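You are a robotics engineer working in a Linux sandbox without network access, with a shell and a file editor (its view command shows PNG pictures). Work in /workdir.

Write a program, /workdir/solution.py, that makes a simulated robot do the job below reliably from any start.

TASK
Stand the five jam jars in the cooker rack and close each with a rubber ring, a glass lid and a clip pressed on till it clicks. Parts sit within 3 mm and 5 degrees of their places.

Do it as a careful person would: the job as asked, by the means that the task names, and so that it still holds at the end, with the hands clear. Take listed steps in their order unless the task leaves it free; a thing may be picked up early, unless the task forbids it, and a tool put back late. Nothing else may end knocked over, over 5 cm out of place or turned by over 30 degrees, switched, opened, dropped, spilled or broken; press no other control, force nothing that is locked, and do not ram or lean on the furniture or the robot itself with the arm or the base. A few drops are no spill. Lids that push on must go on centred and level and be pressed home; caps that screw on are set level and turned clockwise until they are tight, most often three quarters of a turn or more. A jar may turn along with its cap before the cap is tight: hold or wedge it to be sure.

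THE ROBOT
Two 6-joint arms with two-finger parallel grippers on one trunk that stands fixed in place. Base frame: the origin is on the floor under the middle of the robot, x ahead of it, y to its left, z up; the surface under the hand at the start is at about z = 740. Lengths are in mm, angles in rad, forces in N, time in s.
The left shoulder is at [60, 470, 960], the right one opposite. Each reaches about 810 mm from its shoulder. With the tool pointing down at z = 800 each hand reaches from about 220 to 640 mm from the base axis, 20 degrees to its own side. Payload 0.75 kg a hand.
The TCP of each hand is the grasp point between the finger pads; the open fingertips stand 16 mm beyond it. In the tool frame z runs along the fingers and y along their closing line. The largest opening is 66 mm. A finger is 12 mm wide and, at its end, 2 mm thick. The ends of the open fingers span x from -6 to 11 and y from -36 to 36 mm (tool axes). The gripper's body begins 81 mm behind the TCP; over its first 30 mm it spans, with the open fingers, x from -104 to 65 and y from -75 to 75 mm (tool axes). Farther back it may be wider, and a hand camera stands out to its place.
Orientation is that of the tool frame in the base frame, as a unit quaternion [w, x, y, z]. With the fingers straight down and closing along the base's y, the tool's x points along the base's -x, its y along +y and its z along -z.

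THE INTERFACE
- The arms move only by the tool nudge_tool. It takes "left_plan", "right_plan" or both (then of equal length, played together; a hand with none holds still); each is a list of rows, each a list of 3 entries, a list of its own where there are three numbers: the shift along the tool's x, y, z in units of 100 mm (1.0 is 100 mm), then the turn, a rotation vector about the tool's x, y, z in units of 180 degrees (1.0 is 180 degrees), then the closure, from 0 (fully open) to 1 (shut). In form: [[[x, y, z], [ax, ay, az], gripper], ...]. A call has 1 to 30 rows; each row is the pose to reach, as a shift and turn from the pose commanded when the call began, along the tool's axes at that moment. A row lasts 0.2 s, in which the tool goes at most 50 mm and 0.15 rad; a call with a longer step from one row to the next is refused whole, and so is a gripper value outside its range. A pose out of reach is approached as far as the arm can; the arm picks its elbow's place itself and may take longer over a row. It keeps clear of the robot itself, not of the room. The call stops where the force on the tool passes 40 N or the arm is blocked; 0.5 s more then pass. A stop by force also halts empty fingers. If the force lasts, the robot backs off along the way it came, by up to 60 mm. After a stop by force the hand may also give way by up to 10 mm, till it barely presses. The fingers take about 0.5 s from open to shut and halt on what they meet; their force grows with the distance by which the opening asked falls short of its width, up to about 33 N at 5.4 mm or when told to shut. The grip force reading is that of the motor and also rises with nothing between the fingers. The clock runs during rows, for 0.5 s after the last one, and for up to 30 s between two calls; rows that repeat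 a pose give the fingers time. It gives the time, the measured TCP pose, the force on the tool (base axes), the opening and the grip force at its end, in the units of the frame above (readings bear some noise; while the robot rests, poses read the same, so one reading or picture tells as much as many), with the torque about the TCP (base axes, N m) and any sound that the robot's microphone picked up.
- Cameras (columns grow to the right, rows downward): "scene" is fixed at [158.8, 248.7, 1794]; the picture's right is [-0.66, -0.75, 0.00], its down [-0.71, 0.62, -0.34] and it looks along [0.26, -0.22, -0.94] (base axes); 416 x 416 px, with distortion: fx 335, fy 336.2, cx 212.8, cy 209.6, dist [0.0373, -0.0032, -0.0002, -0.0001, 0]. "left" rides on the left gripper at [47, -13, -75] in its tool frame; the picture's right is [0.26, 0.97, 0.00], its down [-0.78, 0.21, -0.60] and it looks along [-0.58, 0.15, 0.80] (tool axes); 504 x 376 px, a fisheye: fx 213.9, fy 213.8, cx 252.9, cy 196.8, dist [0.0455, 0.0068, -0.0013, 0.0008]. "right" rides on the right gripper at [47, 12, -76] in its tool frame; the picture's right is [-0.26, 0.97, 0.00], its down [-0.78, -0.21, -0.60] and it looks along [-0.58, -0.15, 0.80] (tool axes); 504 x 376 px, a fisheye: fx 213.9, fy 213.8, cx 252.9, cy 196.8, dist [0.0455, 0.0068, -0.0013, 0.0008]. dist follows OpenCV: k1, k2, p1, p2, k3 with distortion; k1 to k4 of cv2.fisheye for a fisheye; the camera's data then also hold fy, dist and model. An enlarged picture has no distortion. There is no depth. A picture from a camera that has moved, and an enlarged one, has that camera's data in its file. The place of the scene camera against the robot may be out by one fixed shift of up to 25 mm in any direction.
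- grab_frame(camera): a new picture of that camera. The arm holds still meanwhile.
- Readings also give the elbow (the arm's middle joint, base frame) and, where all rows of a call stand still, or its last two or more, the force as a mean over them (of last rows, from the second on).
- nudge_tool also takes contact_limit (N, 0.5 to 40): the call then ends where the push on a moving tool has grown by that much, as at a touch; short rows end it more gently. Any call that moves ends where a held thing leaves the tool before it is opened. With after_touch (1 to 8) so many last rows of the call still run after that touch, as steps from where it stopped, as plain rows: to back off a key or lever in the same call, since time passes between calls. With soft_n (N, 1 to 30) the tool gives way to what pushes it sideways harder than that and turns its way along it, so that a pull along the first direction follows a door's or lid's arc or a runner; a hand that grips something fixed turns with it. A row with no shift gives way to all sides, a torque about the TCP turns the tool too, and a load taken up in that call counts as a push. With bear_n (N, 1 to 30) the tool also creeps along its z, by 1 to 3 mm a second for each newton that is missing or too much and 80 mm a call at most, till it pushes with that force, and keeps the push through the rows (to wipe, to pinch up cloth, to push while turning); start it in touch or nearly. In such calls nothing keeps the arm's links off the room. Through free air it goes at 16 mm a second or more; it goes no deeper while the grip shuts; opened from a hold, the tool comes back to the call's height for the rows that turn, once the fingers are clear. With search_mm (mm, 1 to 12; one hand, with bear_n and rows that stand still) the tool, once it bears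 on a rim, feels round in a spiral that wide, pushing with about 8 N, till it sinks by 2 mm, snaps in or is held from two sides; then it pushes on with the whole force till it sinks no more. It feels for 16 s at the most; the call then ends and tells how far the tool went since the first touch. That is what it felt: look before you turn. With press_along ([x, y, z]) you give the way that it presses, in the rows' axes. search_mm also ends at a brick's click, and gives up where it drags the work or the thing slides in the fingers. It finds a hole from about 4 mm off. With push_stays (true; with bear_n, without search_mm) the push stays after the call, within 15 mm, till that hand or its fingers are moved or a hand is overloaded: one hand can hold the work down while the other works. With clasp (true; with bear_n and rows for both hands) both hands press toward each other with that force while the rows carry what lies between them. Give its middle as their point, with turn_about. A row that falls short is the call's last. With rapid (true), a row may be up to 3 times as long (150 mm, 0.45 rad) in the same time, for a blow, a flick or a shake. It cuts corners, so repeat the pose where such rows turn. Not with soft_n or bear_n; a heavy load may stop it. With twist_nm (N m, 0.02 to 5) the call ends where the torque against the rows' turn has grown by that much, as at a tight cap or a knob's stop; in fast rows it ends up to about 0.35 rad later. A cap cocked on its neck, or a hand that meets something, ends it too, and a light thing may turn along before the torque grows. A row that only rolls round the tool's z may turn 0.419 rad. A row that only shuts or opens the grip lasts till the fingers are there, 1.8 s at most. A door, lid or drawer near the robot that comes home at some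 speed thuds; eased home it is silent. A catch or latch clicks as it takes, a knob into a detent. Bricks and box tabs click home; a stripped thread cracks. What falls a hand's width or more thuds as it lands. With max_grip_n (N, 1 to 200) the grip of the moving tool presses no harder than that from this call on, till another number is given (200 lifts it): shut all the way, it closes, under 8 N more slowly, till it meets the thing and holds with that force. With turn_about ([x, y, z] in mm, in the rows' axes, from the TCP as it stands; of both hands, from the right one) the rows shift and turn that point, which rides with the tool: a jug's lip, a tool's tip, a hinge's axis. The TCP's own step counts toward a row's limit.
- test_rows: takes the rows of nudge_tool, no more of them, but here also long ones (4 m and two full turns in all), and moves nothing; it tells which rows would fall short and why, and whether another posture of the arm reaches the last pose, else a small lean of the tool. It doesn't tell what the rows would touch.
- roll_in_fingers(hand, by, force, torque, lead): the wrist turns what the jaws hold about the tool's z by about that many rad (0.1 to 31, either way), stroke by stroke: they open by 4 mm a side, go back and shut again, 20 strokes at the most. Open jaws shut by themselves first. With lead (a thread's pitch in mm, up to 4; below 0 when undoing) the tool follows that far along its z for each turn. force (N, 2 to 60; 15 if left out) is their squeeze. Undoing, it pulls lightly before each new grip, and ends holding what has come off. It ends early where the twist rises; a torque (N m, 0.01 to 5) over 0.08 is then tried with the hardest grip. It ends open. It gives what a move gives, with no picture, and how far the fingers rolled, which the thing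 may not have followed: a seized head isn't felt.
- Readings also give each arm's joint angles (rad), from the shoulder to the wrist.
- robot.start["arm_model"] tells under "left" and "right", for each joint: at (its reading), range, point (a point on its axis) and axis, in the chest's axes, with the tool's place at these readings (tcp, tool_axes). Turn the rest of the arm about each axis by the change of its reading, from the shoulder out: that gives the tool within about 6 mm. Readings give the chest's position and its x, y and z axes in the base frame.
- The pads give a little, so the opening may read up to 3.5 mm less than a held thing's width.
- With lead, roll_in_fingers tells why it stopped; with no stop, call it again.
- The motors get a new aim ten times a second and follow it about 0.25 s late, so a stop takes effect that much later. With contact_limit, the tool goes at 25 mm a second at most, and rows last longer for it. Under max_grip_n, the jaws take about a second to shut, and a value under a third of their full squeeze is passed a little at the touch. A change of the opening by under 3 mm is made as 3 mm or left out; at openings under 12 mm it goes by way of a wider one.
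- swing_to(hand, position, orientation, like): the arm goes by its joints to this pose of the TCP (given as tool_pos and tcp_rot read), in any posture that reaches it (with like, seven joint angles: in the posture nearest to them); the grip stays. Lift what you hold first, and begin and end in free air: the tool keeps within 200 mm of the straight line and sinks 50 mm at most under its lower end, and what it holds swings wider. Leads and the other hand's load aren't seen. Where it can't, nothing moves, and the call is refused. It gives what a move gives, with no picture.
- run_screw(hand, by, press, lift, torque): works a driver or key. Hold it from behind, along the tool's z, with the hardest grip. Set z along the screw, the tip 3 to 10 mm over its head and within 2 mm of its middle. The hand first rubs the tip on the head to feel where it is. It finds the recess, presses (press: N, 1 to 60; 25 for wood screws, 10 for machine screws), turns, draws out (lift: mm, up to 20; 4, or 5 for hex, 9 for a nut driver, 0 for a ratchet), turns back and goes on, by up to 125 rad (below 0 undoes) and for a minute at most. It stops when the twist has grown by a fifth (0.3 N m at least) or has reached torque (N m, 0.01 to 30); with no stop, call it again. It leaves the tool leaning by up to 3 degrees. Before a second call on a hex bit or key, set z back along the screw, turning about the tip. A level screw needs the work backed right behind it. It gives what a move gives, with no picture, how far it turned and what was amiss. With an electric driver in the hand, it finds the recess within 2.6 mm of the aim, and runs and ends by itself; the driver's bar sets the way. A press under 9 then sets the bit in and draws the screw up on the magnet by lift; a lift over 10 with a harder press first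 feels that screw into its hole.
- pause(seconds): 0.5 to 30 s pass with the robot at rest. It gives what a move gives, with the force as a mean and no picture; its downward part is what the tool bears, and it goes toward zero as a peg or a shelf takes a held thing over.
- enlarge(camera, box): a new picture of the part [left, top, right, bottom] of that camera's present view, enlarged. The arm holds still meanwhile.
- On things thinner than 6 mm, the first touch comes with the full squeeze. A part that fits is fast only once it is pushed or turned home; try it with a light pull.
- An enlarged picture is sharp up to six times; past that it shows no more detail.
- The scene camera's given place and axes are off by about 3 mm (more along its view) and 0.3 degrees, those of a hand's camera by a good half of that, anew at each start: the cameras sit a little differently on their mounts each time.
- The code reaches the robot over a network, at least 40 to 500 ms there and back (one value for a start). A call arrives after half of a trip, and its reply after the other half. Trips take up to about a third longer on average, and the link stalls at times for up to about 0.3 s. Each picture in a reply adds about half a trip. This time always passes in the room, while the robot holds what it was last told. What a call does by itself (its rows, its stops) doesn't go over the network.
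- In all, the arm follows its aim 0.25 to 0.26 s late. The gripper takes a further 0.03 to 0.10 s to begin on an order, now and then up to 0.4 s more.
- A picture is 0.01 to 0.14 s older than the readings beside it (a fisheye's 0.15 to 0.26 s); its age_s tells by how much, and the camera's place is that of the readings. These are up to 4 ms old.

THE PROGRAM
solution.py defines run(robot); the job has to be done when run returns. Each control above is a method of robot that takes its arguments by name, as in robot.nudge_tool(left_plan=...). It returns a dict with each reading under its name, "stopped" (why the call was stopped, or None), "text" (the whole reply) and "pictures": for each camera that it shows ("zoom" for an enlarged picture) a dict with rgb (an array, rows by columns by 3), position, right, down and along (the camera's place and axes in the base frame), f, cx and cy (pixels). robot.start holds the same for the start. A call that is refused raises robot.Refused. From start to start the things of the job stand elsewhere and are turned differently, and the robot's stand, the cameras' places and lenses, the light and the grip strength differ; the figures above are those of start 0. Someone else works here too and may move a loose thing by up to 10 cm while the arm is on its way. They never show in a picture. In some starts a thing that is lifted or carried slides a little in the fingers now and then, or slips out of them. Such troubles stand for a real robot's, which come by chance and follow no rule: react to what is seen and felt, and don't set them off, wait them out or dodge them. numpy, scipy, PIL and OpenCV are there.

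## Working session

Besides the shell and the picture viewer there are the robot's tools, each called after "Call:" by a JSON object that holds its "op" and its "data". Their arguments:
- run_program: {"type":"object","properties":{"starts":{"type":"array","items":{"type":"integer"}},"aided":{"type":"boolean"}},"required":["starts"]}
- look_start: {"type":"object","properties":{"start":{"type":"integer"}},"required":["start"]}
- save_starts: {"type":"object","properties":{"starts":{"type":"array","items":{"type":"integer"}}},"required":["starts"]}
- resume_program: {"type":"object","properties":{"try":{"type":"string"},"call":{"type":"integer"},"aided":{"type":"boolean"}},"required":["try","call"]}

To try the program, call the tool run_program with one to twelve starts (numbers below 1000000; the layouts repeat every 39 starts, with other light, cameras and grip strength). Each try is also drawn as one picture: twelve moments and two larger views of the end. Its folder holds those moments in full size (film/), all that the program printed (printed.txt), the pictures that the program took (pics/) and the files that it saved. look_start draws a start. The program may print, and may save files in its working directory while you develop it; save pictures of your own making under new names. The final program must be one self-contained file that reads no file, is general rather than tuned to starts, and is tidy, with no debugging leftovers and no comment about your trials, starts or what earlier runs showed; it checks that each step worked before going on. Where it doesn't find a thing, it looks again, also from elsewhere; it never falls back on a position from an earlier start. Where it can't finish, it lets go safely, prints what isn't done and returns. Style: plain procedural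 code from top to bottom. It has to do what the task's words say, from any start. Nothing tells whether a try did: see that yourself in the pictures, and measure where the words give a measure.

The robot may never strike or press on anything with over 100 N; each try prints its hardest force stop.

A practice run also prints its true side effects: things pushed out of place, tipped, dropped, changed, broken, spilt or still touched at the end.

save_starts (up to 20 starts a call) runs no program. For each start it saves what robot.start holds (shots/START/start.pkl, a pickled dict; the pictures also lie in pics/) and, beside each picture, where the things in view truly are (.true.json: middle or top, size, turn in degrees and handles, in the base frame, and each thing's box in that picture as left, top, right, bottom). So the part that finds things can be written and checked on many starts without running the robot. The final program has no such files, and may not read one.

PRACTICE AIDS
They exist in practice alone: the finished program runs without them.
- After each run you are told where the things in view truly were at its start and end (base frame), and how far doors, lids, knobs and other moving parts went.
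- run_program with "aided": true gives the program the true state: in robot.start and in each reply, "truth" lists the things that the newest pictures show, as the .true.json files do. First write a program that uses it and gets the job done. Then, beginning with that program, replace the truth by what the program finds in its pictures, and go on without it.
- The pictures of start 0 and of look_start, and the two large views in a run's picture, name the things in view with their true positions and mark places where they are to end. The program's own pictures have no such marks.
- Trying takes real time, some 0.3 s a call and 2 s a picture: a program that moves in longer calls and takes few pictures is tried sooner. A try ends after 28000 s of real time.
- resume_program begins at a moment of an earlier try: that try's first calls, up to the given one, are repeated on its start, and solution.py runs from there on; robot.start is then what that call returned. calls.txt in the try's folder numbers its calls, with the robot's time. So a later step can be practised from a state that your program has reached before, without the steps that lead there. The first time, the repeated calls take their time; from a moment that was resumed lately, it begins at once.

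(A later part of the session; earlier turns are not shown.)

```bash
cd /workdir && wc -l src/*.py && cat build.sh && cat src/a_core.py
```

```text
  446 src/a_core.py
  147 src/b_rack.py
  222 src/c_parts.py
  190 src/d_world.py
   52 src/dev.py
  173 src/e_plan.py
  297 src/f_job.py
 1527 total
#!/bin/bash
cd /workdir; cat src/[a-z]_*.py | grep -v '#dev$' > sol.py
if [ "$1" = final ]; then cp sol.py solution.py; else cat src/[a-z]_*.py src/dev.py $1 > solution.py; fi; python3 -m py_compile solution.py sol.py
"""Stand five jam jars in the cooker rack and close each with a ring, a lid and a clip."""
import cv2
import numpy as np
from scipy.optimize import least_squares
from scipy.spatial.transform import Rotation

# ---------------------------------------------------------------- geometry (mm, rad)

TABLE = 740.0
UP = np.array([0.0, 0.0, 1.0])
LEVEL = 0 * UP, np.eye(3)
SIDE = {"left": -1.0, "right": 1.0}
UPPER_ARM = np.array([60.0, 0.0, 300.0])
FOREARM = 300.0
HAND = 199.75
JOINT_LOW = np.array([-2.9, -1.7, 0.45, -2.0, -1.7, -2.95])
JOINT_HIGH = np.array([2.9, 1.22, 2.95, 2.0, 2.12, 2.95])
TRUNK_EDGE = np.array([168.0, 831.0])
HAND_BALLS = np.array([[0, -33, -3, 27], [0, 33, -3, 27], [0, -21, -76, 62], [0, 21, -76, 62], [-45, 0, -105, 66.0]])
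USUAL_LAG = np.array([[0, -22, -9, 0, 0, 0], [5.5, 13, 5, 3, 2, 4]]).T * 1e-3


def turn(vector):
    return cv2.Rodrigues(np.asarray(vector, float))[0]


def turn_vector(matrix):
    return Rotation.from_matrix(matrix).as_rotvec()


def rot_y(angle):
    c, s = np.cos(angle), np.sin(angle)
    return np.array([[c, 0 * c, -s], [0 * c, 1 + 0 * c, 0 * c], [s, 0 * c, c]]).T


def rot_z(angle):
    c, s = np.cos(angle), np.sin(angle)
    return np.array([[c, s, 0 * c], [-s, c, 0 * c], [0 * c, 0 * c, 1 + 0 * c]]).T


def undone(axes):
    return np.swapaxes(axes, -1, -2)


def wrap(angle):
    return (angle + np.pi) % (2 * np.pi) - np.pi


def heading(vector):
    return np.arctan2(vector[..., 1], vector[..., 0])


def flat(angle):
    return np.array([np.cos(angle), np.sin(angle), 0.0])


def at_height(point, z):
    return np.array([point[0], point[1], z], float)


def apart(a, b):
    return np.hypot(a[..., 0] - b[..., 0], a[..., 1] - b[..., 1])


def aim(azimuth, lean):
    """Tool axes with the fingers down, leaning by lean toward azimuth and closing level."""
    return rot_z(azimuth) @ rot_y(np.pi - lean)


def placed(pose, points):
    return pose[0] + np.asarray(points, float) @ pose[1].T


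def composed(a, b):
    """Pose b, given in the frame of pose a. A pose is a place and a matrix of axes, or arrays of them."""
    return a[0] + (a[1] @ b[0][..., None])[..., 0], a[1] @ b[1]


def inverted(pose):
    return -pose[1].T @ pose[0], pose[1].T


def raised(pose, height):
    return pose[0] + height * UP, pose[1]


def moved(pose, change):
    """A pose after a shift and a turn along its own axes."""
    return composed(pose, (change[:3], turn(change[3:])))


def blend(a, b, part):
    return a[0] + (b[0] - a[0]) * part, turn(turn_vector(b[1] @ a[1].T) * part) @ a[1]


def circle(centre, radius, count=24):
    angles = (np.arange(count) + 0.5) * 2 * np.pi / count
    return np.asarray(centre, float) + radius * np.stack([np.cos(angles), np.sin(angles), 0 * angles], 1)


# ---------------------------------------------------------------- arm model

def shoulder(hand):
    return np.array([60.0, -470.0 * SIDE[hand], 960.0])


def chain(hand, q, faults=None):
    """Frames before each joint and at the tool; faults holds a small shift and turn for each."""
    s = SIDE[hand]
    turns = [rot_z(s * q[0]), rot_y(q[1]), rot_y(q[2]), rot_z(s * q[3]), rot_y(q[4]), rot_z(s * q[5]), np.eye(3)]
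    links = [0 * UP, UPPER_ARM, FOREARM * UP, 0 * UP, 0 * UP, HAND * UP, 0 * UP]
    place, axes, frames = shoulder(hand), np.eye(3), []
    for k in range(7):
        if faults is not None:
            place, axes = place + axes @ faults[k, :3], axes @ turn(faults[k, 3:])
        frames.append((place, axes))
        axes = axes @ turns[k]
        place = place + axes @ links[k]
    return frames


def tool_at(hand, q, faults=None):
    return chain(hand, q, faults)[-1]


def joints_for(hand, pose, like=None):
    """Joint angles for a pose as the motors read it, with the wrist turned as in like; out of reach, the arm is straight."""
    s, upper, bend = SIDE[hand], np.linalg.norm(UPPER_ARM), np.arctan2(UPPER_ARM[0], UPPER_ARM[2])
    wrist = pose[0] - HAND * pose[1][..., 2] - shoulder(hand)
    elbow = np.arccos(np.clip(((wrist ** 2).sum(-1) - upper ** 2 - FOREARM ** 2) / (2 * upper * FOREARM), -1, 1))
    lift = np.arctan2(apart(wrist, 0 * UP), wrist[..., 2]) - np.arctan2(FOREARM * np.sin(elbow), upper + FOREARM * np.cos(elbow))
    m = np.moveaxis(undone(rot_z(heading(wrist)) @ rot_y(lift + elbow)) @ pose[1], (-2, -1), (0, 1))
    roll = 0.0 if like is None else s * like[3]
    sign = np.where(m[0, 2] * np.cos(roll) + m[1, 2] * np.sin(roll) > (-0.3 * abs(m[1, 2]) if like is None else 0), 1.0, -1.0)
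    return np.array([s * heading(wrist), lift - bend, elbow + bend, s * np.arctan2(sign * m[1, 2], sign * m[0, 2]),
                     sign * np.arccos(np.clip(m[2, 2], -1, 1)), s * np.arctan2(sign * m[2, 1], -sign * m[2, 0])])


def finger_points(gap):
    """Points along the edges of one finger and then the other, in the tool frame."""
    return np.array([(x, s * y, 16 - back) for s in (-1, 1) for back in (0, 12, 28, 46, 66)
                     for x in (-1.35 - 0.36 * back, 9 + 0.1 * back) for y in (gap / 2, gap / 2 + 2 + min(0.55 * back, 30))])


ARM = {}
HEARD = []
FAULT_SPREAD = np.array([[40, 40, 8, .006, .006, .08],
                         [1.5, 1.5, 1.5, .005, .025, .005],
                         [1.5, 1.5, 1.5, .005, .025, .005],
                         [2, 2, 1.5, .008, .008, .06],
                         [2, 2, 1.5, .005, .06, .005],
                         [1.5, 1.5, 1.5, .005, .005, .06],
                         [2, 2, 2, .004, .004, .004]])


def true_pose(hand):
    arm = ARM[hand]
    return tool_at(hand, arm["q"], arm["faults"])


def joints_to_reach(hand, pose, like=None, rounds=5):
    """What the joints must read for the tool to be truly at this pose."""
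    q = joints_for(hand, pose, like)
    for _ in range(rounds):
        plain, real = tool_at(hand, q), tool_at(hand, q, ARM[hand]["faults"])
        q = joints_for(hand, (pose[0] + plain[0] - real[0], pose[1] @ undone(real[1]) @ plain[1]), like)
    return q


def joint_margin(hand, q):
    """How far the joints are from their limits, the wrist from being straight, and the hand from the robot's trunk."""
    place, axes = tool_at(hand, q)
    balls = place[..., None, :] + HAND_BALLS[:, :3] @ undone(axes)
    from_trunk = (np.linalg.norm(np.maximum(balls[..., ::2] - TRUNK_EDGE, 0), axis=-1) - HAND_BALLS[:, 3]).min(-1)
    return np.min([np.minimum(q.T - JOINT_LOW, JOINT_HIGH - q.T).min(-1), abs(q[4]) - 0.22, (from_trunk - 8) / 150], 0)


def fit_faults(hand):
    """Fit the arm's faults to all poses at which its camera was truly located."""
    arm = ARM[hand]
    faults = arm["faults"].copy()
    for _ in range(5):
        rows, misses = [np.diag(1 / FAULT_SPREAD.ravel())], [-(faults / FAULT_SPREAD).ravel()]
        for q, seen in arm["located"]:
            frames = chain(hand, q, faults)
            place, axes = frames[-1]
            slope = np.hstack([np.block([[a, np.cross(a.T, place - p).T], [0 * a, a]]) for p, a in frames])
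            weight = np.array([2.5, 2.5, 2.5, 500, 500, 500])
            miss = np.r_[seen[0] - place, turn_vector(seen[1] @ axes.T)] * weight
            trust = 1.0 if arm["rough"] else min(1.0, (4.0 / (np.linalg.norm(miss) + 1e-9)) ** 0.5)
            rows.append(trust * slope * weight[:, None])
            misses.append(trust * miss)
        faults += np.linalg.lstsq(np.vstack(rows), np.hstack(misses), rcond=None)[0].reshape(7, 6)
        arm["rough"] = False
    arm["faults"] = faults


# ---------------------------------------------------------------- motion

def take_readings(reply):
    for hand in SIDE:
        w, x, y, z = reply[hand + "_tcp_rot"]
        read = np.array(reply[hand + "_tool_pos"], float), Rotation.from_quat([x, y, z, w]).as_matrix()
        ARM[hand].update(read=read, q=joints_for(hand, read, np.delete(reply[hand + "_joint angles"], 2)), gap=reply[hand + "_finger_gap"],
                         force=np.array(reply.get(hand + "_mean force", reply[hand + "_force"])))
    HEARD.extend(line for line in reply.get("text", "").splitlines() if line.startswith("heard"))
    return reply


def set_up_arms(robot):
    for hand in SIDE:
        ARM[hand] = dict(faults=np.zeros((7, 6)), located=[], views=[], rough=True, closure=0.0, parked=False, load=np.zeros((0, 3)),
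                         lag=USUAL_LAG.copy(), doubt=np.array([np.eye(2) * 0.003 ** 2] * 6))
    take_readings(robot.start)
    for hand, arm in ARM.items():
        view = as_view(robot.start["pictures"][hand])
        place, axes = arm["sent"] = arm["read"]
        arm["lens"] = view
        arm["mount"] = axes.T @ (view["place"] - place), axes.T @ view["axes"]


def lag_scale(hand, q):
    """The shoulder sags and rubs the more, the farther out the wrist is."""
    return np.array([1, max(apart(chain(hand, q)[4][0], shoulder(hand)), 220) / 520, 1, 1, 1, 1])


def lag_for(hand, q, way):
    """How far each joint's command must lead it; way runs from -1 (back) over 0 (at rest) to 1."""
    sag, rub = ARM[hand]["lag"].T
    return (sag + way * rub) * lag_scale(hand, q)


def learn_lag(hand, aimed, way):
    """Filter each driven joint's sag and friction from how far short of its command it came to rest."""
    arm = ARM[hand]
    seen = (aimed - arm["q"]) / lag_scale(hand, arm["q"])
    for j in np.flatnonzero(abs(way) == 1):
        slope, doubt = np.array([1, way[j]]), arm["doubt"][j]
        gain = doubt @ slope / (slope @ doubt @ slope + 0.0012 ** 2)
        arm["lag"][j] += gain * np.clip(seen[j] - slope @ arm["lag"][j], -0.015, 0.015)
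        doubt -= np.outer(gain, slope @ doubt)
    arm["lag"] = np.clip(arm["lag"], USUAL_LAG - [0.022, 0.006], USUAL_LAG + [0.022, 0.006])


def send(robot, hand, poses, closures=None):
    """Play commanded poses, cut into rows that the robot accepts."""
    arm = ARM[hand]
    closures = closures or [arm["closure"]] * len(poses)
    steps, before = [], arm["sent"]
    for pose, closure in zip(poses, closures):
        count = 1 + int(max(np.linalg.norm(pose[0] - before[0]) / 48, np.linalg.norm(turn_vector(pose[1] @ before[1].T)) / 0.14))
        steps += [(blend(before, pose, (k + 1) / count), closure) for k in range(count)]
        before = pose
    for first in range(0, len(steps), 30):
        place, axes = arm["sent"]
        part = steps[first:first + 30]
        rows = [[(axes.T @ (p - place) / 100).tolist(), (turn_vector(axes.T @ a) / np.pi).tolist(), float(c)] for (p, a), c in part]
        reply = take_readings(robot.nudge_tool(**{hand + "_plan": rows}))
        arm["sent"], arm["closure"] = part[-1]
        if "commanded pose is now the measured" in reply["text"]:
            arm["sent"] = arm["read"]
        if reply["stopped"]:
            break
    return reply


def follow(robot, hand, goals, step=35.0, touching=False):
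    """Go through true poses on straight lines, leading each joint by its sag and friction."""
    arm = ARM[hand]
    before, first, poses = arm["read"], arm["q"], []
    q = first
    for goal in goals:
        goal = tool_at(hand, joints_to_reach(hand, goal, q))
        count = 1 + int(max(np.linalg.norm(goal[0] - before[0]) / step, np.linalg.norm(turn_vector(goal[1] @ before[1].T)) / 0.11))
        for k in range(count):
            q, q_before = joints_for(hand, blend(before, goal, (k + 1) / count), q), q
            way = np.clip((q - q_before) * count / 0.0015, -1, 1)
            aimed = q + lag_for(hand, q, way)
            poses.append(tool_at(hand, aimed))
        before = goal
    waist_at_rest = tool_at(hand, q + lag_for(hand, q, way * [0, 1, 1, 1, 1, 1]))
    reply = send(robot, hand, poses + [poses[-1], waist_at_rest])
    arm["doubt"] += np.diag([1, 0.05]) * (0.0004 + min(0.003, 0.015 * abs(q - first).max())) ** 2
    if not (reply["stopped"] or touching or "out of reach" in reply["text"]) and abs(arm["q"][4]) > 0.2 and arm["q"][2] > 0.42:
        learn_lag(hand, aimed, way)
    return not reply["stopped"]


def by_wrist(hand, goal, point):
    """The goal, tilted a little about a point of the tool so that the wrist need only rise or sink."""
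    target, lever = goal[0] + goal[1] @ point, goal[1] @ (point + HAND * UP)
    place, axes = true_pose(hand)
    wanted = target - place + HAND * axes[:, 2]
    wanted[2] = -np.sqrt(max(lever @ lever - wanted[:2] @ wanted[:2], 1))
    tilt = np.cross(lever, wanted) / (lever @ lever)
    axes = turn(tilt * min(1, 0.02 / (np.linalg.norm(tilt) + 1e-9))) @ goal[1]
    return target - axes @ point, axes


def lower(robot, hand, goal, entry, point):
    """Come straight down to a pose, with a point of the tool in line from entry mm above it; False if held up or out of line."""
    def miss():
        return placed(true_pose(hand), point) - placed(goal, point)

    free = follow(robot, hand, [raised(goal, entry + 20)], 8)
    for height in entry + np.array([10, 1, 0, -1, -2]):
        if not free or (height <= entry and (apart(miss(), 0 * UP) < 0.9 or miss()[2] < entry - 1.5)):
            break
        free = follow(robot, hand, [by_wrist(hand, raised(goal, min(height, miss()[2] - 0.7)), point)], 4)
    free = free and apart(miss(), 0 * UP) < 3.5
    for height in np.linspace(entry, 0, 2 + int(entry // 13))[1:]:
        free = free and follow(robot, hand, [by_wrist(hand, raised(goal, height), point)], 4, touching=True) and miss()[2] < height + 5
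    return free


def set_gap(robot, hand, gap):
    """Ask the fingers for this opening and wait for them."""
    closure = float(np.clip(1 - gap / 66.0, 0, 1))
    return send(robot, hand, [ARM[hand]["sent"]] * 3, [closure] * 3)


def swing(robot, hand, q):
    """Move the arm by its joints, through free air."""
    arm = ARM[hand]
    q = q + lag_for(hand, q, np.sign(q - arm["q"]))
    place, axes = tool_at(hand, q)
    x, y, z, w = Rotation.from_matrix(axes).as_quat().tolist()
    try:
        reply = take_readings(robot.swing_to(hand=hand, position=place.tolist(), orientation=[w, x, y, z], like=np.insert(q, 2, 0).tolist()))
    except robot.Refused:
        say("SWING REFUSED", q)  #dev
        reply = send(robot, hand, [tool_at(hand, between) for between in np.linspace(arm["q"], q, 12)])
    arm["sent"] = arm["read"] if reply["stopped"] else (place, axes)
    arm["doubt"] += np.diag([1, 0.05]) * 0.003 ** 2
    arm["parked"] = False
    return not reply["stopped"] and not send(robot, hand, [arm["sent"]])["stopped"]


# ---------------------------------------------------------------- cameras

def as_view(picture):
    return dict(picture, place=np.array(picture["position"], float),
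                axes=turn(turn_vector(np.array([picture["right"], picture["down"], picture["along"]], float).T)))


def project(view, points):
    d = (np.asarray(points, float) - view["place"]) @ view["axes"]
    k = view.get("dist")
    if view.get("model") == "fisheye":
        radius = np.hypot(d[..., 0], d[..., 1]) + 1e-9
        angle = np.arctan2(radius, d[..., 2])
        gain = angle * np.polyval([k[3], k[2], k[1], k[0], 1], angle ** 2) / radius
    else:
        gain = 1 / np.maximum(d[..., 2], 1e-3)
        if k is not None:
            gain = gain * np.polyval([k[1], k[0], 1], np.minimum((d[..., 0] ** 2 + d[..., 1] ** 2) * gain ** 2, 2))
    return np.stack([view["cx"] + view["f"] * gain * d[..., 0], view["cy"] + view.get("fy", view["f"]) * gain * d[..., 1]], -1)


def seen_from(view, hand, pose):
    """The same picture with its camera put where it is when the tool has this pose."""
    place, axes = ARM[hand]["mount"]
    return dict(view, place=pose[0] + pose[1] @ place, axes=pose[1] @ axes)


def tool_of(view, hand):
    place, axes = ARM[hand]["mount"]
    tool_axes = view["axes"] @ axes.T
    return view["place"] - tool_axes @ place, tool_axes


def look(robot, hand, points, margin=8):
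    """An enlarged picture of these points from the hand's camera, at its true place."""
    pixels = project(seen_from(ARM[hand]["lens"], hand, true_pose(hand)), points)
    low = np.clip(pixels.min(0) - margin, [45, 0], [420, 330])
    high = np.clip(pixels.max(0) + margin, low + 30, [460, 375])
    view = as_view(robot.enlarge(camera=hand, box=[int(v) for v in (*low, *high)])["pictures"]["zoom"])
    arm = ARM[hand]
    q = joints_for(hand, (arm["read"][0], view["axes"] @ arm["mount"][1].T), arm["q"])
    hidden = np.zeros(view["rgb"].shape[:2], np.float32)
    for finger in finger_points(arm["gap"]).reshape(2, -1, 3):
        cv2.fillConvexPoly(hidden, cv2.convexHull(project(seen_from(view, hand, LEVEL), finger).clip(-9999, 9999).astype(np.int32)), 1)
    return dict(seen_from(view, hand, tool_at(hand, q, arm["faults"])), hand=hand, q=q, fingers=hidden)


def sample(image, pixels):
    grid = pixels.reshape(-1, pixels.shape[-2], 2).astype(np.float32)
    values = cv2.remap(image, grid[..., 0], grid[..., 1], cv2.INTER_LINEAR, borderMode=cv2.BORDER_CONSTANT, borderValue=[np.nan] * 4)
    return values.reshape(pixels.shape[:-1] + image.shape[2:])


def plan_grid(centre, half, grain):
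    steps = np.arange(-half, half + grain / 2, grain)
    x, y = np.meshgrid(steps, steps, indexing="ij")
    return np.stack([x, y, 0 * x], -1) + centre


def brightness(view, blur=0.7):
    return cv2.GaussianBlur(view["rgb"].astype(np.float32).mean(2), (0, 0), blur)


def log_colours(view, blur=0.8):
    return np.log(cv2.GaussianBlur(view["rgb"].astype(np.float32), (0, 0), blur) + 20)


def is_table(colours):
    return colours[..., 0] - colours[..., 1] < -0.17


def shifted(view, change):
    return dict(view, place=view["place"] + change[:3], axes=turn(change[3:]) @ view["axes"])


def outline_pixels(view, points, along, outward):
    """Pixels of outline points, and the unit normals there that point outward."""
    pixels = project(view, points)
    step = project(view, points + 0.1 * along) - pixels
    normals = np.stack([step[:, 1], -step[:, 0]], 1)
    normals /= np.linalg.norm(normals, axis=1)[:, None] + 1e-12
    side = ((project(view, points + 0.1 * outward) - pixels) * normals).sum(1)
    return pixels, normals * np.where(side > 0, 1, -1)[:, None]


def find_edges(image, pixels, normals, reach, least, ridge=False):
    """Along each normal, where the image falls most steeply, or where it has a thin bright line."""
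    offsets = np.arange(-reach - 2, reach + 2.01, 0.5)
    values = sample(image, pixels[:, None] + normals[:, None] * offsets[None, :, None])
    if ridge:
        strength = values[:, 4:-4] - np.maximum(values[:, :-8], values[:, 8:])
    else:
        strength = values[:, 2:-6] - values[:, 6:-2]
    strength, offsets = np.nan_to_num(strength), offsets[4:-4]
    best = np.argmax(strength * (1 - 0.4 * (offsets / reach) ** 2), 1)
    inner = np.clip(best, 1, len(offsets) - 2)
    a, b, c = (strength[np.arange(len(pixels)), inner + k] for k in (-1, 0, 1))
    offset = offsets[inner] + 0.5 * np.clip(0.5 * (a - c) / np.minimum(a - 2 * b + c, -1e-6), -1, 1)
    return pixels + normals * offset[:, None], (best == inner) & (b > least)


def round_outline(centre, radius, count, sign=1):
    outward = circle(0 * UP, 1, count)
    return centre + radius * outward, np.cross(UP, outward), sign * outward


def joined(outlines):
    return [np.vstack(part) for part in zip(*outlines)]
```

```bash
cd /workdir && cat src/e_plan.py
```

```text
# ---------------------------------------------------------------- choosing a hand, a hold and a way

YAWS = np.radians(np.arange(0, 360, 15))
SUMS = (np.arange(24)[:, None] + np.arange(24)) % 24
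LEANS = ((8, 0.3), (20, 0.0), (32, 0.2), (43, 0.6), (53, 1.5))
FINGERTIP = np.array([[-1.35, 0, 16], [9, 0, 16]])
HOVER = 45.0
RELAY_COST = 3.0
ASTRIDE = np.array([7.0, 0, 0]), rot_y(-np.pi / 2)
ONE_TURN = np.where(YAWS == 0, 0, np.inf)


def tips_at(point, axes):
    """The tool pose with these axes whose fingertips stand on both sides of a point and reach down to its height."""
    place = point - axes @ [3.85 - 4.1 * np.clip(axes[2, 0] / 0.48, -1, 1), 0, 16]
    return place + (point[2] - placed((place, axes), FINGERTIP)[:, 2].min()) * UP, axes


def new_hold(pose, gap, widths, cost, pinch=None):
    """A tool pose in a part's frame, the opening before and on the part, the cost by turn about the part, and any point pinched."""
    return dict(pose=pose, gap=gap, widths=widths, cost=cost + 0 * YAWS, pinch=pinch)


def by_the_tab(azimuth, lean, depth, cost):
    """A hold on the edges of a ring's tab, close to its root, where the tab is widest; the inner corners reach this far below it."""
    axes = aim(azimuth, np.radians(lean))
    corner, higher = finger_points(0)[[0, 4] if azimuth else [2, 6]] @ axes.T
    overhang = max(0, (corner[0] - higher[0]) / (higher[2] - corner[2])) * (depth + 2)
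    return new_hold((np.array([27.5 + overhang, 0, -depth]) - corner, axes), 30, (8, 15.5), cost + ONE_TURN)


def pinches(point, wall, widths, cost):
    """Holds on a wall that runs this way through a point; they serve to move a part, not to fit it."""
    return [new_hold(tips_at(point, aim(azimuth, np.radians(lean))), 17, widths, cost + extra, point)
            for azimuth in (wall, wall + np.pi) for lean, extra in LEANS + ((48, 1.0), (60, 2.0), (67, 2.5))]


def holds_of(kind):
    """Glass is taken across from any side. A ring stays round only when held by its tab. A clip is fitted by its legs."""
    if kind == "ring":
        holds = [by_the_tab(np.pi, lean, min(2.7, 8 - 10.35 * np.sin(np.radians(lean))), cost) for lean, cost in LEANS]
        holds += [by_the_tab(np.pi, lean, 2, 2.0) for lean in (0, -12)]
        holds += [by_the_tab(0.0, lean, 2, 2.0 + cost) for lean, cost in LEANS]
        return holds + pinches(np.array([24.6, 0, -2]), np.pi / 2, (2.5, 10), np.where(np.cos(YAWS) < 0.8, 2.0, np.inf))
    if kind == "clip":
        axes = aim(0.0, np.radians(-40))
        holds = [new_hold((np.array([-6.0, 0, 6]) - axes @ FINGERTIP.mean(0), axes), 66, (58, 64), ONE_TURN)]
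        for a, b in ((CLIP_LINE[k], CLIP_LINE[k + 1]) for k in (2, 4, 5, 6, 8)):
            holds += pinches(at_height((a + b) / 2, 7), heading(b - a), (0.5, 4), 0.3 + ONE_TURN)
        return holds
    return [new_hold(tips_at((48 if kind == "jar" else 2) * UP, aim(0.0, np.radians(lean))), 66, (52, 58), cost) for lean, cost in LEANS]


HOLDS = {kind: holds_of(kind) for kind in KINDS}


def tool_for(frames, hold):
    """The tool's pose on a part in this frame, or in each of many; a pinch stays upright on a part that leans."""
    if hold["pinch"] is not None:
        axes = rot_z(heading(frames[1][..., 0]))
        frames = frames[0] + (frames[1] - axes) @ hold["pinch"], axes
    return composed(frames, hold["pose"])


def reach_cost(hand, poses):
    """How awkward it is for the arm to come down to each pose; infinite where it cannot."""
    q = joints_to_reach(hand, poses, rounds=2)
    margin = joint_margin(hand, q)
    for higher in (raised(poses, HOVER), overhead(hand, poses)) if margin.max() > 0 else ():
        there = joints_to_reach(hand, higher, q, rounds=2)
        margin = np.where((joint_margin(hand, there) > 0) & (abs(there - q)[[3, 5]].max(0) < 0.9), margin, -1)
    return np.where(margin > 0, 4.4 * np.exp(-margin / 0.08) + 0.3 * q[3] ** 2 + 0.03 * q[5] ** 2, np.inf)


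def strain(holds, frames, cylinders):
    """Costs by hand, hold and frame of having the tool at a part that lies in each of these frames."""
    poses = [tool_for(frames, hold) for hold in holds]
    room = np.array([clearance(pose, hand_points(hold["gap"]), cylinders) - 2 for pose, hold in zip(poses, holds)])
    poses = tuple(np.concatenate(part) for part in zip(*poses))
    if any(hold["gap"] < 66 for hold in holds):
        room = np.minimum(room, clearance(raised(poses, HOVER), finger_points(66), cylinders).reshape(room.shape))
    reach = np.array([reach_cost(hand, poses).reshape(room.shape) for hand in SIDE])
    return reach + np.where(room > 0, 4 * np.exp(-abs(room) / 5), np.inf)


def turned_round(pose, turns=YAWS):
    return composed(pose, (0 * UP, rot_z(turns)))


def seat_of(kind, stack):
    """The frames, by yaw, that a part may have on a stack."""
    return composed(turned_round((at_height(stack["place"], SEAT[kind]), np.eye(3))), ASTRIDE if kind == "clip" else LEVEL)


def tab_cost(angle):
    """The cost of a clip whose legs stand square to this angle from a ring's tab."""
    gap = np.degrees(np.arcsin(abs(np.cos(angle))))
    return np.where(gap < 32, np.inf, 0.5 * (gap < 48))


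def seat_costs(kind, stack, holds):
    """Costs by hand, hold, the hold's turn about the part, and yaw of putting a part on a stack."""
    cylinders, fitting = obstacles(stack["place"]), [hold for hold in holds if hold["pinch"] is None]
    costs = np.full((2, len(holds), 24, 24), np.inf)
    costs[:, :len(fitting)] = strain(fitting, seat_of(kind, stack), cylinders)[..., SUMS]
    if kind == "clip":
        costs += tab_cost(YAWS - stack["tab"])
    if kind == "ring":
        for_clip = strain(HOLDS["clip"][:1], seat_of("clip", stack), cylinders)[:, 0, SUMS] + tab_cost(YAWS)[:, None]
        for_clip = np.minimum(for_clip.min(1), 8).sum(0)
        costs += for_clip - for_clip.min()
    return costs


def pick_costs(part, cylinders):
    """Costs by hand, hold and turn of taking a part."""
    holds = HOLDS[part["kind"]]
    return strain(holds, turned_round(part["pose"]), cylinders) + [hold["cost"] for hold in holds]


def free_spots():
    """Places on the bare table near the robot, well clear of everything."""
    spots, cylinders = CELLS[::4, ::4][MAP["room"][::4, ::4] > 44], np.vstack([obstacles(), (*RACK["centre"][:2], PLATE_RADIUS, PLATE)])
    spots = spots[((apart(spots[:, None], cylinders) - cylinders[:, 2]).min(1) > 46) & (spots[:, 0] < 520) & (abs(spots[:, 1]) < 420)]
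    chosen = []
    for place in sorted(spots, key=lambda place: abs(place[1]) + 0.5 * abs(place[0] - 330)):
        if all(apart(place, other) > 25 + 2 * len(chosen) for other in chosen):
            chosen.append(place)
    return chosen


def cheapest(parts, picks, ends, tries=0):
    """The cheapest move of one of the parts to one of the ends, each given as (costs, frames, stack); varied after many tries."""
    totals = np.array(picks)[:, None] + np.array([costs.min(-1) for costs, _, _ in ends])
    totals += np.random.default_rng(tries).uniform(0, max(0, tries - 3), (len(parts), 1) + totals.shape[2:4] + (1,))
    p, e, h, f, o = np.unravel_index(totals.argmin(), totals.shape)
    (costs, frames, stack), kind = ends[e], parts[p]["kind"]
    y = costs[h, f, o].argmin()
    return dict(cost=totals.min(), part=parts[p], kind=kind, hand=list(SIDE)[h], hold=HOLDS[kind][f], turn=YAWS[o],
                stack=stack, end=(frames[0][y], frames[1][y]))


def plan_move(parts, stack, directly=True):
    """The next move that brings one of the parts to a stack: directly, or to a place from where that goes well.

    Such a place is a free spot on the table or, for a ring, another open jar.
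    """
    kind = parts[0]["kind"]
    holds = HOLDS[kind]
    picks = [pick_costs(part, obstacles(middle_of(part))) for part in parts]
    seat = seat_costs(kind, stack, holds)
    ends = [(seat if directly else seat + np.inf, seat_of(kind, stack), stack)]
    if max(seat.min(), np.min(picks)) < np.inf and cheapest(parts, picks, ends)["cost"] > RELAY_COST + np.min(picks) + 0.5:
        onward = (seat.min(-1) + [hold["cost"] for hold in holds])[..., None]
        frames = [turned_round((place, np.eye(3))) for place in free_spots()]
        relays = [(strain(holds, at, obstacles())[..., SUMS], at, None) for at in frames]
        for jar in STACKS if kind == "ring" else ():
            if jar["done"] == 1 and jar is not stack and not parts_at(jar):
                relays.append((seat_costs(kind, jar, holds), seat_of(kind, jar), jar))
        for costs, frames, jar in relays:
            worth = np.minimum((costs + onward).min((0, 1, 2)), seat.min() + 12)
            ends.append((costs + worth + RELAY_COST, frames, jar))
    move = cheapest(parts, picks, ends, stack["tries"])
    return move if move["cost"] < np.inf else None


def in_the_racks_lee(part):
    """Whether a part will be much harder to take once the rack is full."""
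    rack = obstacles()[:len(HANDLES) + len(STACKS)]
    full = np.vstack([rack, [(*stack["place"][:2], 30, STACK_TOP[-1]) for stack in STACKS]])
    return pick_costs(part, full).min() > pick_costs(part, rack).min() + RELAY_COST
```

```bash
cd /workdir && cat src/f_job.py
```

```text
# ---------------------------------------------------------------- taking and putting

UNDER = {"jar": "socket", "ring": "jar", "lid": "ring", "clip": "lid"}
ENTRY = {"jar": 19, "ring": 20, "lid": 8, "clip": 29}
STIFFNESS = np.array([330, 330, 330, 100, 140, 40])
PADS = FINGERTIP.mean(0) - 4 * UP, np.eye(3)
SLIDES = [np.array([x, 0, z, 0, pitch, 0]) for x in (0, -4, 4) for z in (0, 5) for pitch in (0, -0.25, 0.25)]
TAB_TAPER = 0.4


def lowest_tip(pose):
    return placed(pose, FINGERTIP)[:, 2].min()


def angle_between(a, b):
    return np.linalg.norm(turn_vector(a[1] @ b[1].T))


def sight(robot, hand, kind, near):
    """The pose of a part from close by, or None if it is not about where it should be."""
    view = look(robot, hand, np.vstack([circle(near[0], 52), circle(near[0] + HEIGHT[kind] * UP, 52)]), 2)
    return locate(view, kind, near)


def in_hand(view, move, held):
    """A held part's pose in the tool frame as the picture shows it, or None; it may have slid or swung between the pads.

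    The fingers hide most of a ring, but close further as its tapered tab slides out; it levels itself on the jar.
    """
    kind, hand = move["kind"], move["hand"]
    if kind == "ring":
        held = composed(held, (np.array([(ARM[hand]["gap"] - move["grip"]) / TAB_TAPER, 0, 0]), np.eye(3)))
        move["grip"] = ARM[hand]["gap"]
    tool, between, fits = tool_of(view, hand), composed(inverted(PADS), held), []
    points, along = solid_outline(kind, placed(inverted(composed(tool, held)), view["place"]))
    outline, pads = (placed(between, points), along @ between[1].T), composed(tool, PADS)
    for slide in SLIDES[:1] if kind == "ring" else SLIDES:
        spread = [2, 1.5, 0.5, 0.02, 0.02, 0.04] if kind == "ring" else [2.5, 2, 2.5, 0.02, 0.12 if fits else 0.03, 0.04]
        pose, quality = fit_outline(view, outline, moved(pads, slide), spread)
        fits.append((quality - 0.008 * np.linalg.norm(pose[0] - pads[0]) - 0.1 * angle_between(pose, pads) - 0.04 * bool(fits), pose))
    score, pose = max(fits, key=lambda fit: fit[0])
    note(view, "held" if pose is fits[0][1] else "HELD WIDE", kind, composed(pose, between), score, composed(tool, held))  #dev
    if score < 0.3:
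        return held if kind == "ring" else None
    return composed(inverted(tool), composed(pose, between))


def is_gripping(move):
    low, high = move["hold"]["widths"]
    return low < ARM[move["hand"]]["gap"] < high


def rise(robot, hand, height):
    return true_pose(hand)[0][2] > OVERHEAD - 30 or follow(robot, hand, [raised(true_pose(hand), height)], 8)


def let_go(robot, move):
    """Open the fingers, lift them clear and open them all the way."""
    hand = move["hand"]
    set_gap(robot, hand, move["hold"]["gap"])
    ARM[hand]["load"] = np.zeros((0, 3))
    rise(robot, hand, HOVER)
    if move["hold"]["gap"] < 66:
        set_gap(robot, hand, 66)


def take(robot, move):
    """Shut the fingers on a part; gives its pose in the tool frame, or None with the hand open and clear."""
    hand, kind, part, hold = move["hand"], move["kind"], move["part"], move["hold"]
    planned = tool_for(turned_round(part["pose"], move["turn"]), hold)
    if not (make_way_for(robot, hand) and travel(robot, hand, raised(planned, HOVER), joints_to_reach(hand, planned))):
        return None
    pose = sight(robot, hand, kind, part["pose"])
    if pose is None:
        forget(part)
        return None
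    part.update(pose=pose, quality=2.0, seated=False)
    goal = tool_for(turned_round(pose, move["turn"]), hold)
    if apart(goal[0], planned[0]) > 10 or angle_between(goal, planned) > 0.25:
        return None
    if hold["gap"] < 66:
        set_gap(robot, hand, hold["gap"])
    entry = np.clip(pose[0][2] + min(HEIGHT[kind], FLANGE) + 3 - lowest_tip(goal), 7, 22)
    if lower(robot, hand, goal, entry, FINGERTIP.mean(0)):
        set_gap(robot, hand, 0)
        move["grip"] = ARM[hand]["gap"]
        forget(part)
        say("grip", kind, ARM[hand]["gap"], "miss", true_pose(hand)[0] - goal[0], "F", ARM[hand]["force"])  #dev
        if is_gripping(move):
            return composed(inverted(true_pose(hand)), pose)
    say("NOT GRIPPED", true_pose(hand)[0] - goal[0], "F", ARM[hand]["force"])  #dev
    let_go(robot, move)
    return None


def has_snapped():
    return any("snap" in sound or "click" in sound for sound in HEARD)


def press(robot, hand, point):
    """Push straight down through a point of the tool, harder and harder till something snaps; then ease off."""
    arm = ARM[hand]
    heights = composed(tool_at(hand, arm["q"][:, None] + 1e-4 * np.eye(6, 7), arm["faults"]), (point, np.eye(3)))[0][:, 2]
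    torques = (heights[6] - heights[:6]) / 0.1
    start = joints_for(hand, arm["sent"], arm["q"])
    p0 = true_pose(hand)  #dev
    for force in range(6, 48, 4):
        if has_snapped() or send(robot, hand, [tool_at(hand, start + force * torques / STIFFNESS)] * 3)["stopped"]:
            break
        if has_snapped() or force > 40: say("press", force, "F", arm["force"], "moved", placed(true_pose(hand), point) - placed(p0, point), np.degrees(angle_between(p0, true_pose(hand))), HEARD)  #dev
    rest = tool_at(hand, arm["q"] + lag_for(hand, arm["q"], 0))
    send(robot, hand, [blend(arm["sent"], rest, part) for part in (0.35, 0.7, 1, 1)])
    return has_snapped()


def come_over(robot, move, goal, height):
    """Carry the held part to this height over a pose of the tool; False if it is no longer in the fingers as it was taken."""
    hand = move["hand"]
    return is_gripping(move) and travel(robot, hand, raised(goal, height), joints_to_reach(hand, goal)) and is_gripping(move)


def fit_on(robot, move, held):
    """Bring a held part down on its stack, and press a clip home; gives the part's pose there, or None."""
    hand, kind, stack, end = move["hand"], move["kind"], move["stack"], move["end"]
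    below = at_height(stack["place"], SEAT[UNDER[kind]]), np.eye(3)
    for _ in range(3):
        if not come_over(robot, move, composed(end, inverted(held)), ENTRY[kind] + 27):
            return None
        points = placed(composed(true_pose(hand), held), outline_of(kind)[0])
        view = look(robot, hand, np.vstack([points, placed(below, outline_of(UNDER[kind])[0])]), 20)
        held, before = in_hand(view, move, held), held
        seen, quality = fit_outline(view, outline_of(UNDER[kind]), below, [4, 4, 1.5 * (kind in ("lid", "clip")), 0, 0, 0])
        note(view, "under", UNDER[kind], seen, quality, below)  #dev
        if held is None or quality < 0.45:
            return None
        if angle_between(held, before) > 0.1:
            costs = seat_costs(kind, stack, [dict(move["hold"], pose=inverted(held))])[list(SIDE).index(hand), 0, 0]
            if costs.min() == np.inf:
                return None
            end = tuple(part[costs.argmin()] for part in seat_of(kind, stack))
            continue
        there = end[0] + seen[0] - below[0], end[1]
        goal = raised(composed(there, inverted(held)), 1.5 if kind == "ring" else -1.0)
        point = placed(held, [-15, 0, 7] if kind == "clip" else 0 * UP)
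        HEARD.clear()
        down = lower(robot, hand, goal, ENTRY[kind], point)
        say("down", down, "miss", placed(true_pose(hand), point) - placed(goal, point), "F", ARM[hand]["force"], ARM[hand]["gap"])  #dev
        if down and (kind != "clip" or press(robot, hand, point)):
            return there
        rise(robot, hand, 32)
    return None


def set_down(robot, hand, goal):
    """Lower a held part to where it can rest; one that has slid down in the fingers gets there earlier."""
    if not travel(robot, hand, raised(goal, HOVER), joints_to_reach(hand, goal)):
        return False
    lower(robot, hand, goal, 12, FINGERTIP.mean(0))
    return ARM[hand]["gap"] > 0.4 and true_pose(hand)[0][2] < goal[0][2] + 20


def is_seated(kind, pose, end):
    return abs(pose[0][2] - end[0][2]) < 2.5 and apart(pose[0], end[0]) < (6 if kind == "jar" else 3.5) and pose[1][2, 2] > np.cos(0.07)


def carry_out(robot, move):
    """Make one move and look at the result; False if it did not work. A part that will not go on is put back."""
    hand, kind, stack = move["hand"], move["kind"], move["stack"]
    TAG[0] = kind  #dev
    say("MOVE", kind, hand, round(np.degrees(np.arcsin(-move["hold"]["pose"][1][2, 0]))), move["hold"]["gap"], move["cost"], move["part"]["pose"][0], "->", move["end"][0], "seat" if stack else "relay")  #dev
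    held = take(robot, move)
    if held is None:
        return False
    taken_at, end = true_pose(hand), None
    ARM[hand]["load"] = placed(held, circle(0 * UP, 34, 8))
    rise(robot, hand, 32)
    if stack:
        end = fit_on(robot, move, held)
    elif is_gripping(move) and set_down(robot, hand, tool_for(turned_round(move["end"], move["turn"]), move["hold"])):
        end = move["end"]
    worked = end is not None
    if not worked: say("PUT FAILED", ARM[hand]["gap"])  #dev
    if not worked and ARM[hand]["gap"] > 0.4 and set_down(robot, hand, taken_at):
        end = move["part"]["pose"]
    let_go(robot, move)
    if end is None:
        return False
    snapped = worked and kind == "clip" and stack is not None
    if snapped: view = look(robot, hand, placed(end, outline_of(kind)[0]), 35); note(view, "left", kind, *fit_part(view, kind, end, [3, 3, 3, .1, .1, .1]), end); lid = at_height(stack["place"], SEAT["lid"]), np.eye(3); note(view, "  on", "lid", *fit_part(view, "lid", lid, [3, 3, 3, 0, 0, 0]), lid)  #dev
    pose = end if snapped else sight(robot, hand, kind, end)
    if pose is not None:
        PARTS.append(dict(kind=kind, pose=pose, quality=2.0, seated=snapped or (worked and kind != "clip" and is_seated(kind, pose, end))))
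    return worked and pose is not None


# ---------------------------------------------------------------- the job

MOST_TRIES = 9


def get_bearings(robot):
    """Find the rack and learn on it how both arms and their fingers differ from their readings."""
    park(robot, "right")
    park(robot, "left")
    first = find_rack(robot)
    if first is None:
        return False
    for hand in sorted(SIDE, key=lambda hand: hand != first):
        calibrated = calibrate(robot, hand)
        park(robot, hand)
        say("calibrated", hand, len(ARM[hand]["located"]))  #dev
        if not calibrated:
            return False
        measure_fingers(robot, hand)
    find_handles(ARM["left"]["views"] + ARM["right"]["views"])
    STACKS[:] = [dict(place=place, done=0, tab=0.0, tries=0) for place in on_rack(SOCKETS)]
    return True


def search(robot, kinds, near):
    """Go over the table from new vantages, the nearest first, for as long as a part of these kinds is missing."""
    for shift, swivel in ((80, 0.5), (0, 0.0), (-60, -0.5)):
        survey(robot, sorted(patches(shift), key=lambda centre: apart(centre, near) // 200), swivel, kinds)


def look_again(robot, move):
    """After a move has failed: see whether the rack has shifted, what stands on it, and where a lost part lies."""
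    kind, stack = move["kind"], move["stack"]
    TAG[0] = "again"  #dev
    places = [at_height(place, TABLE) for place in (move["part"]["pose"][0], true_pose(move["hand"])[0])]
    survey(robot, places[:1 + (apart(*places) > 100)], 0.0, [kind])
    view = look_over(robot, RACK["centre"]) if "grip" in move else None
    if view is not None:
        follow_rack(view)
        if stack and kind != "clip" and missing(kind) > 0 and not parts_at(stack):
            seat = at_height(stack["place"], SEAT[kind]), np.eye(3)
            pose = locate(view, kind, seat)
            if pose is not None:
                PARTS.append(dict(kind=kind, pose=pose, quality=1.0, seated=is_seated(kind, pose, seat)))
    for centre in [at_height(RACK["centre"], TABLE)] + places:
        if kind == "ring" and missing(kind) > 0:
            look_for_stray_ring(robot, centre)
    search(robot, [kind], places[1])


def work_on(robot, stack):
    """Take one step toward the next part of a stack."""
    kind = KINDS[stack["done"]]
    here = [part for part in parts_at(stack) if part["kind"] == kind]
    for part in here:
        if part.get("seated"):
            forget(part)
            stack.update(done=stack["done"] + 1, tries=0, place=at_height(part["pose"][0], PLATE) if kind != "clip" else stack["place"])
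            if kind == "ring":
                stack["tab"] = heading(part["pose"][1][:, 0])
            return
    stack["tries"] += 1
    parts = here or [part for part in PARTS if part["kind"] == kind]
    move = plan_move(parts, stack) if parts else None
    if move is None:
        say("NO MOVE", kind, [part["pose"][0] for part in parts])  #dev
        stack["tries"] = MOST_TRIES
    elif not carry_out(robot, move):
        look_again(robot, move)


def fill_rack(robot):
    """All jars, then all rings, lids and clips; each time first the stack farthest from the side they come from."""
    for part in PARTS[:]:
        move = plan_move([part], STACKS[0], directly=False) if in_the_racks_lee(part) else None
        if move is not None and not carry_out(robot, move):
            look_again(robot, move)
    while unfinished := [stack for stack in STACKS if stack["done"] < len(KINDS) and stack["tries"] < MOST_TRIES]:
        if len({stack["done"] for stack in STACKS}) == 1 and not any(stack["tries"] for stack in STACKS): keep()  #dev
        work_on(robot, min(unfinished, key=lambda stack: (stack["done"], stack["place"][1] * (-1 if stack["done"] in (1, 2) else 1) - stack["place"][0])))


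def run(robot):
    set_up_arms(robot)
    if get_bearings(robot):
        TAG[0] = "survey"  #dev
        survey(robot, patches())
        map_large_things()
        drop_false_parts()
        say("missing", [missing(kind) for kind in KINDS], RACK)  #dev
        search(robot, KINDS, RACK["centre"])
        keep()  #dev
        fill_rack(robot)
    else:
        print("Not done: the cooker rack could not be found and measured, so nothing was moved.")
    for hand in SIDE:
        park(robot, hand)
    for stack in STACKS:
        if stack["done"] < len(KINDS):
            print("Not done: the place near x %.0f, y %.0f lacks its %s." % (*stack["place"][:2], ", ".join(KINDS[stack["done"]:])))
```

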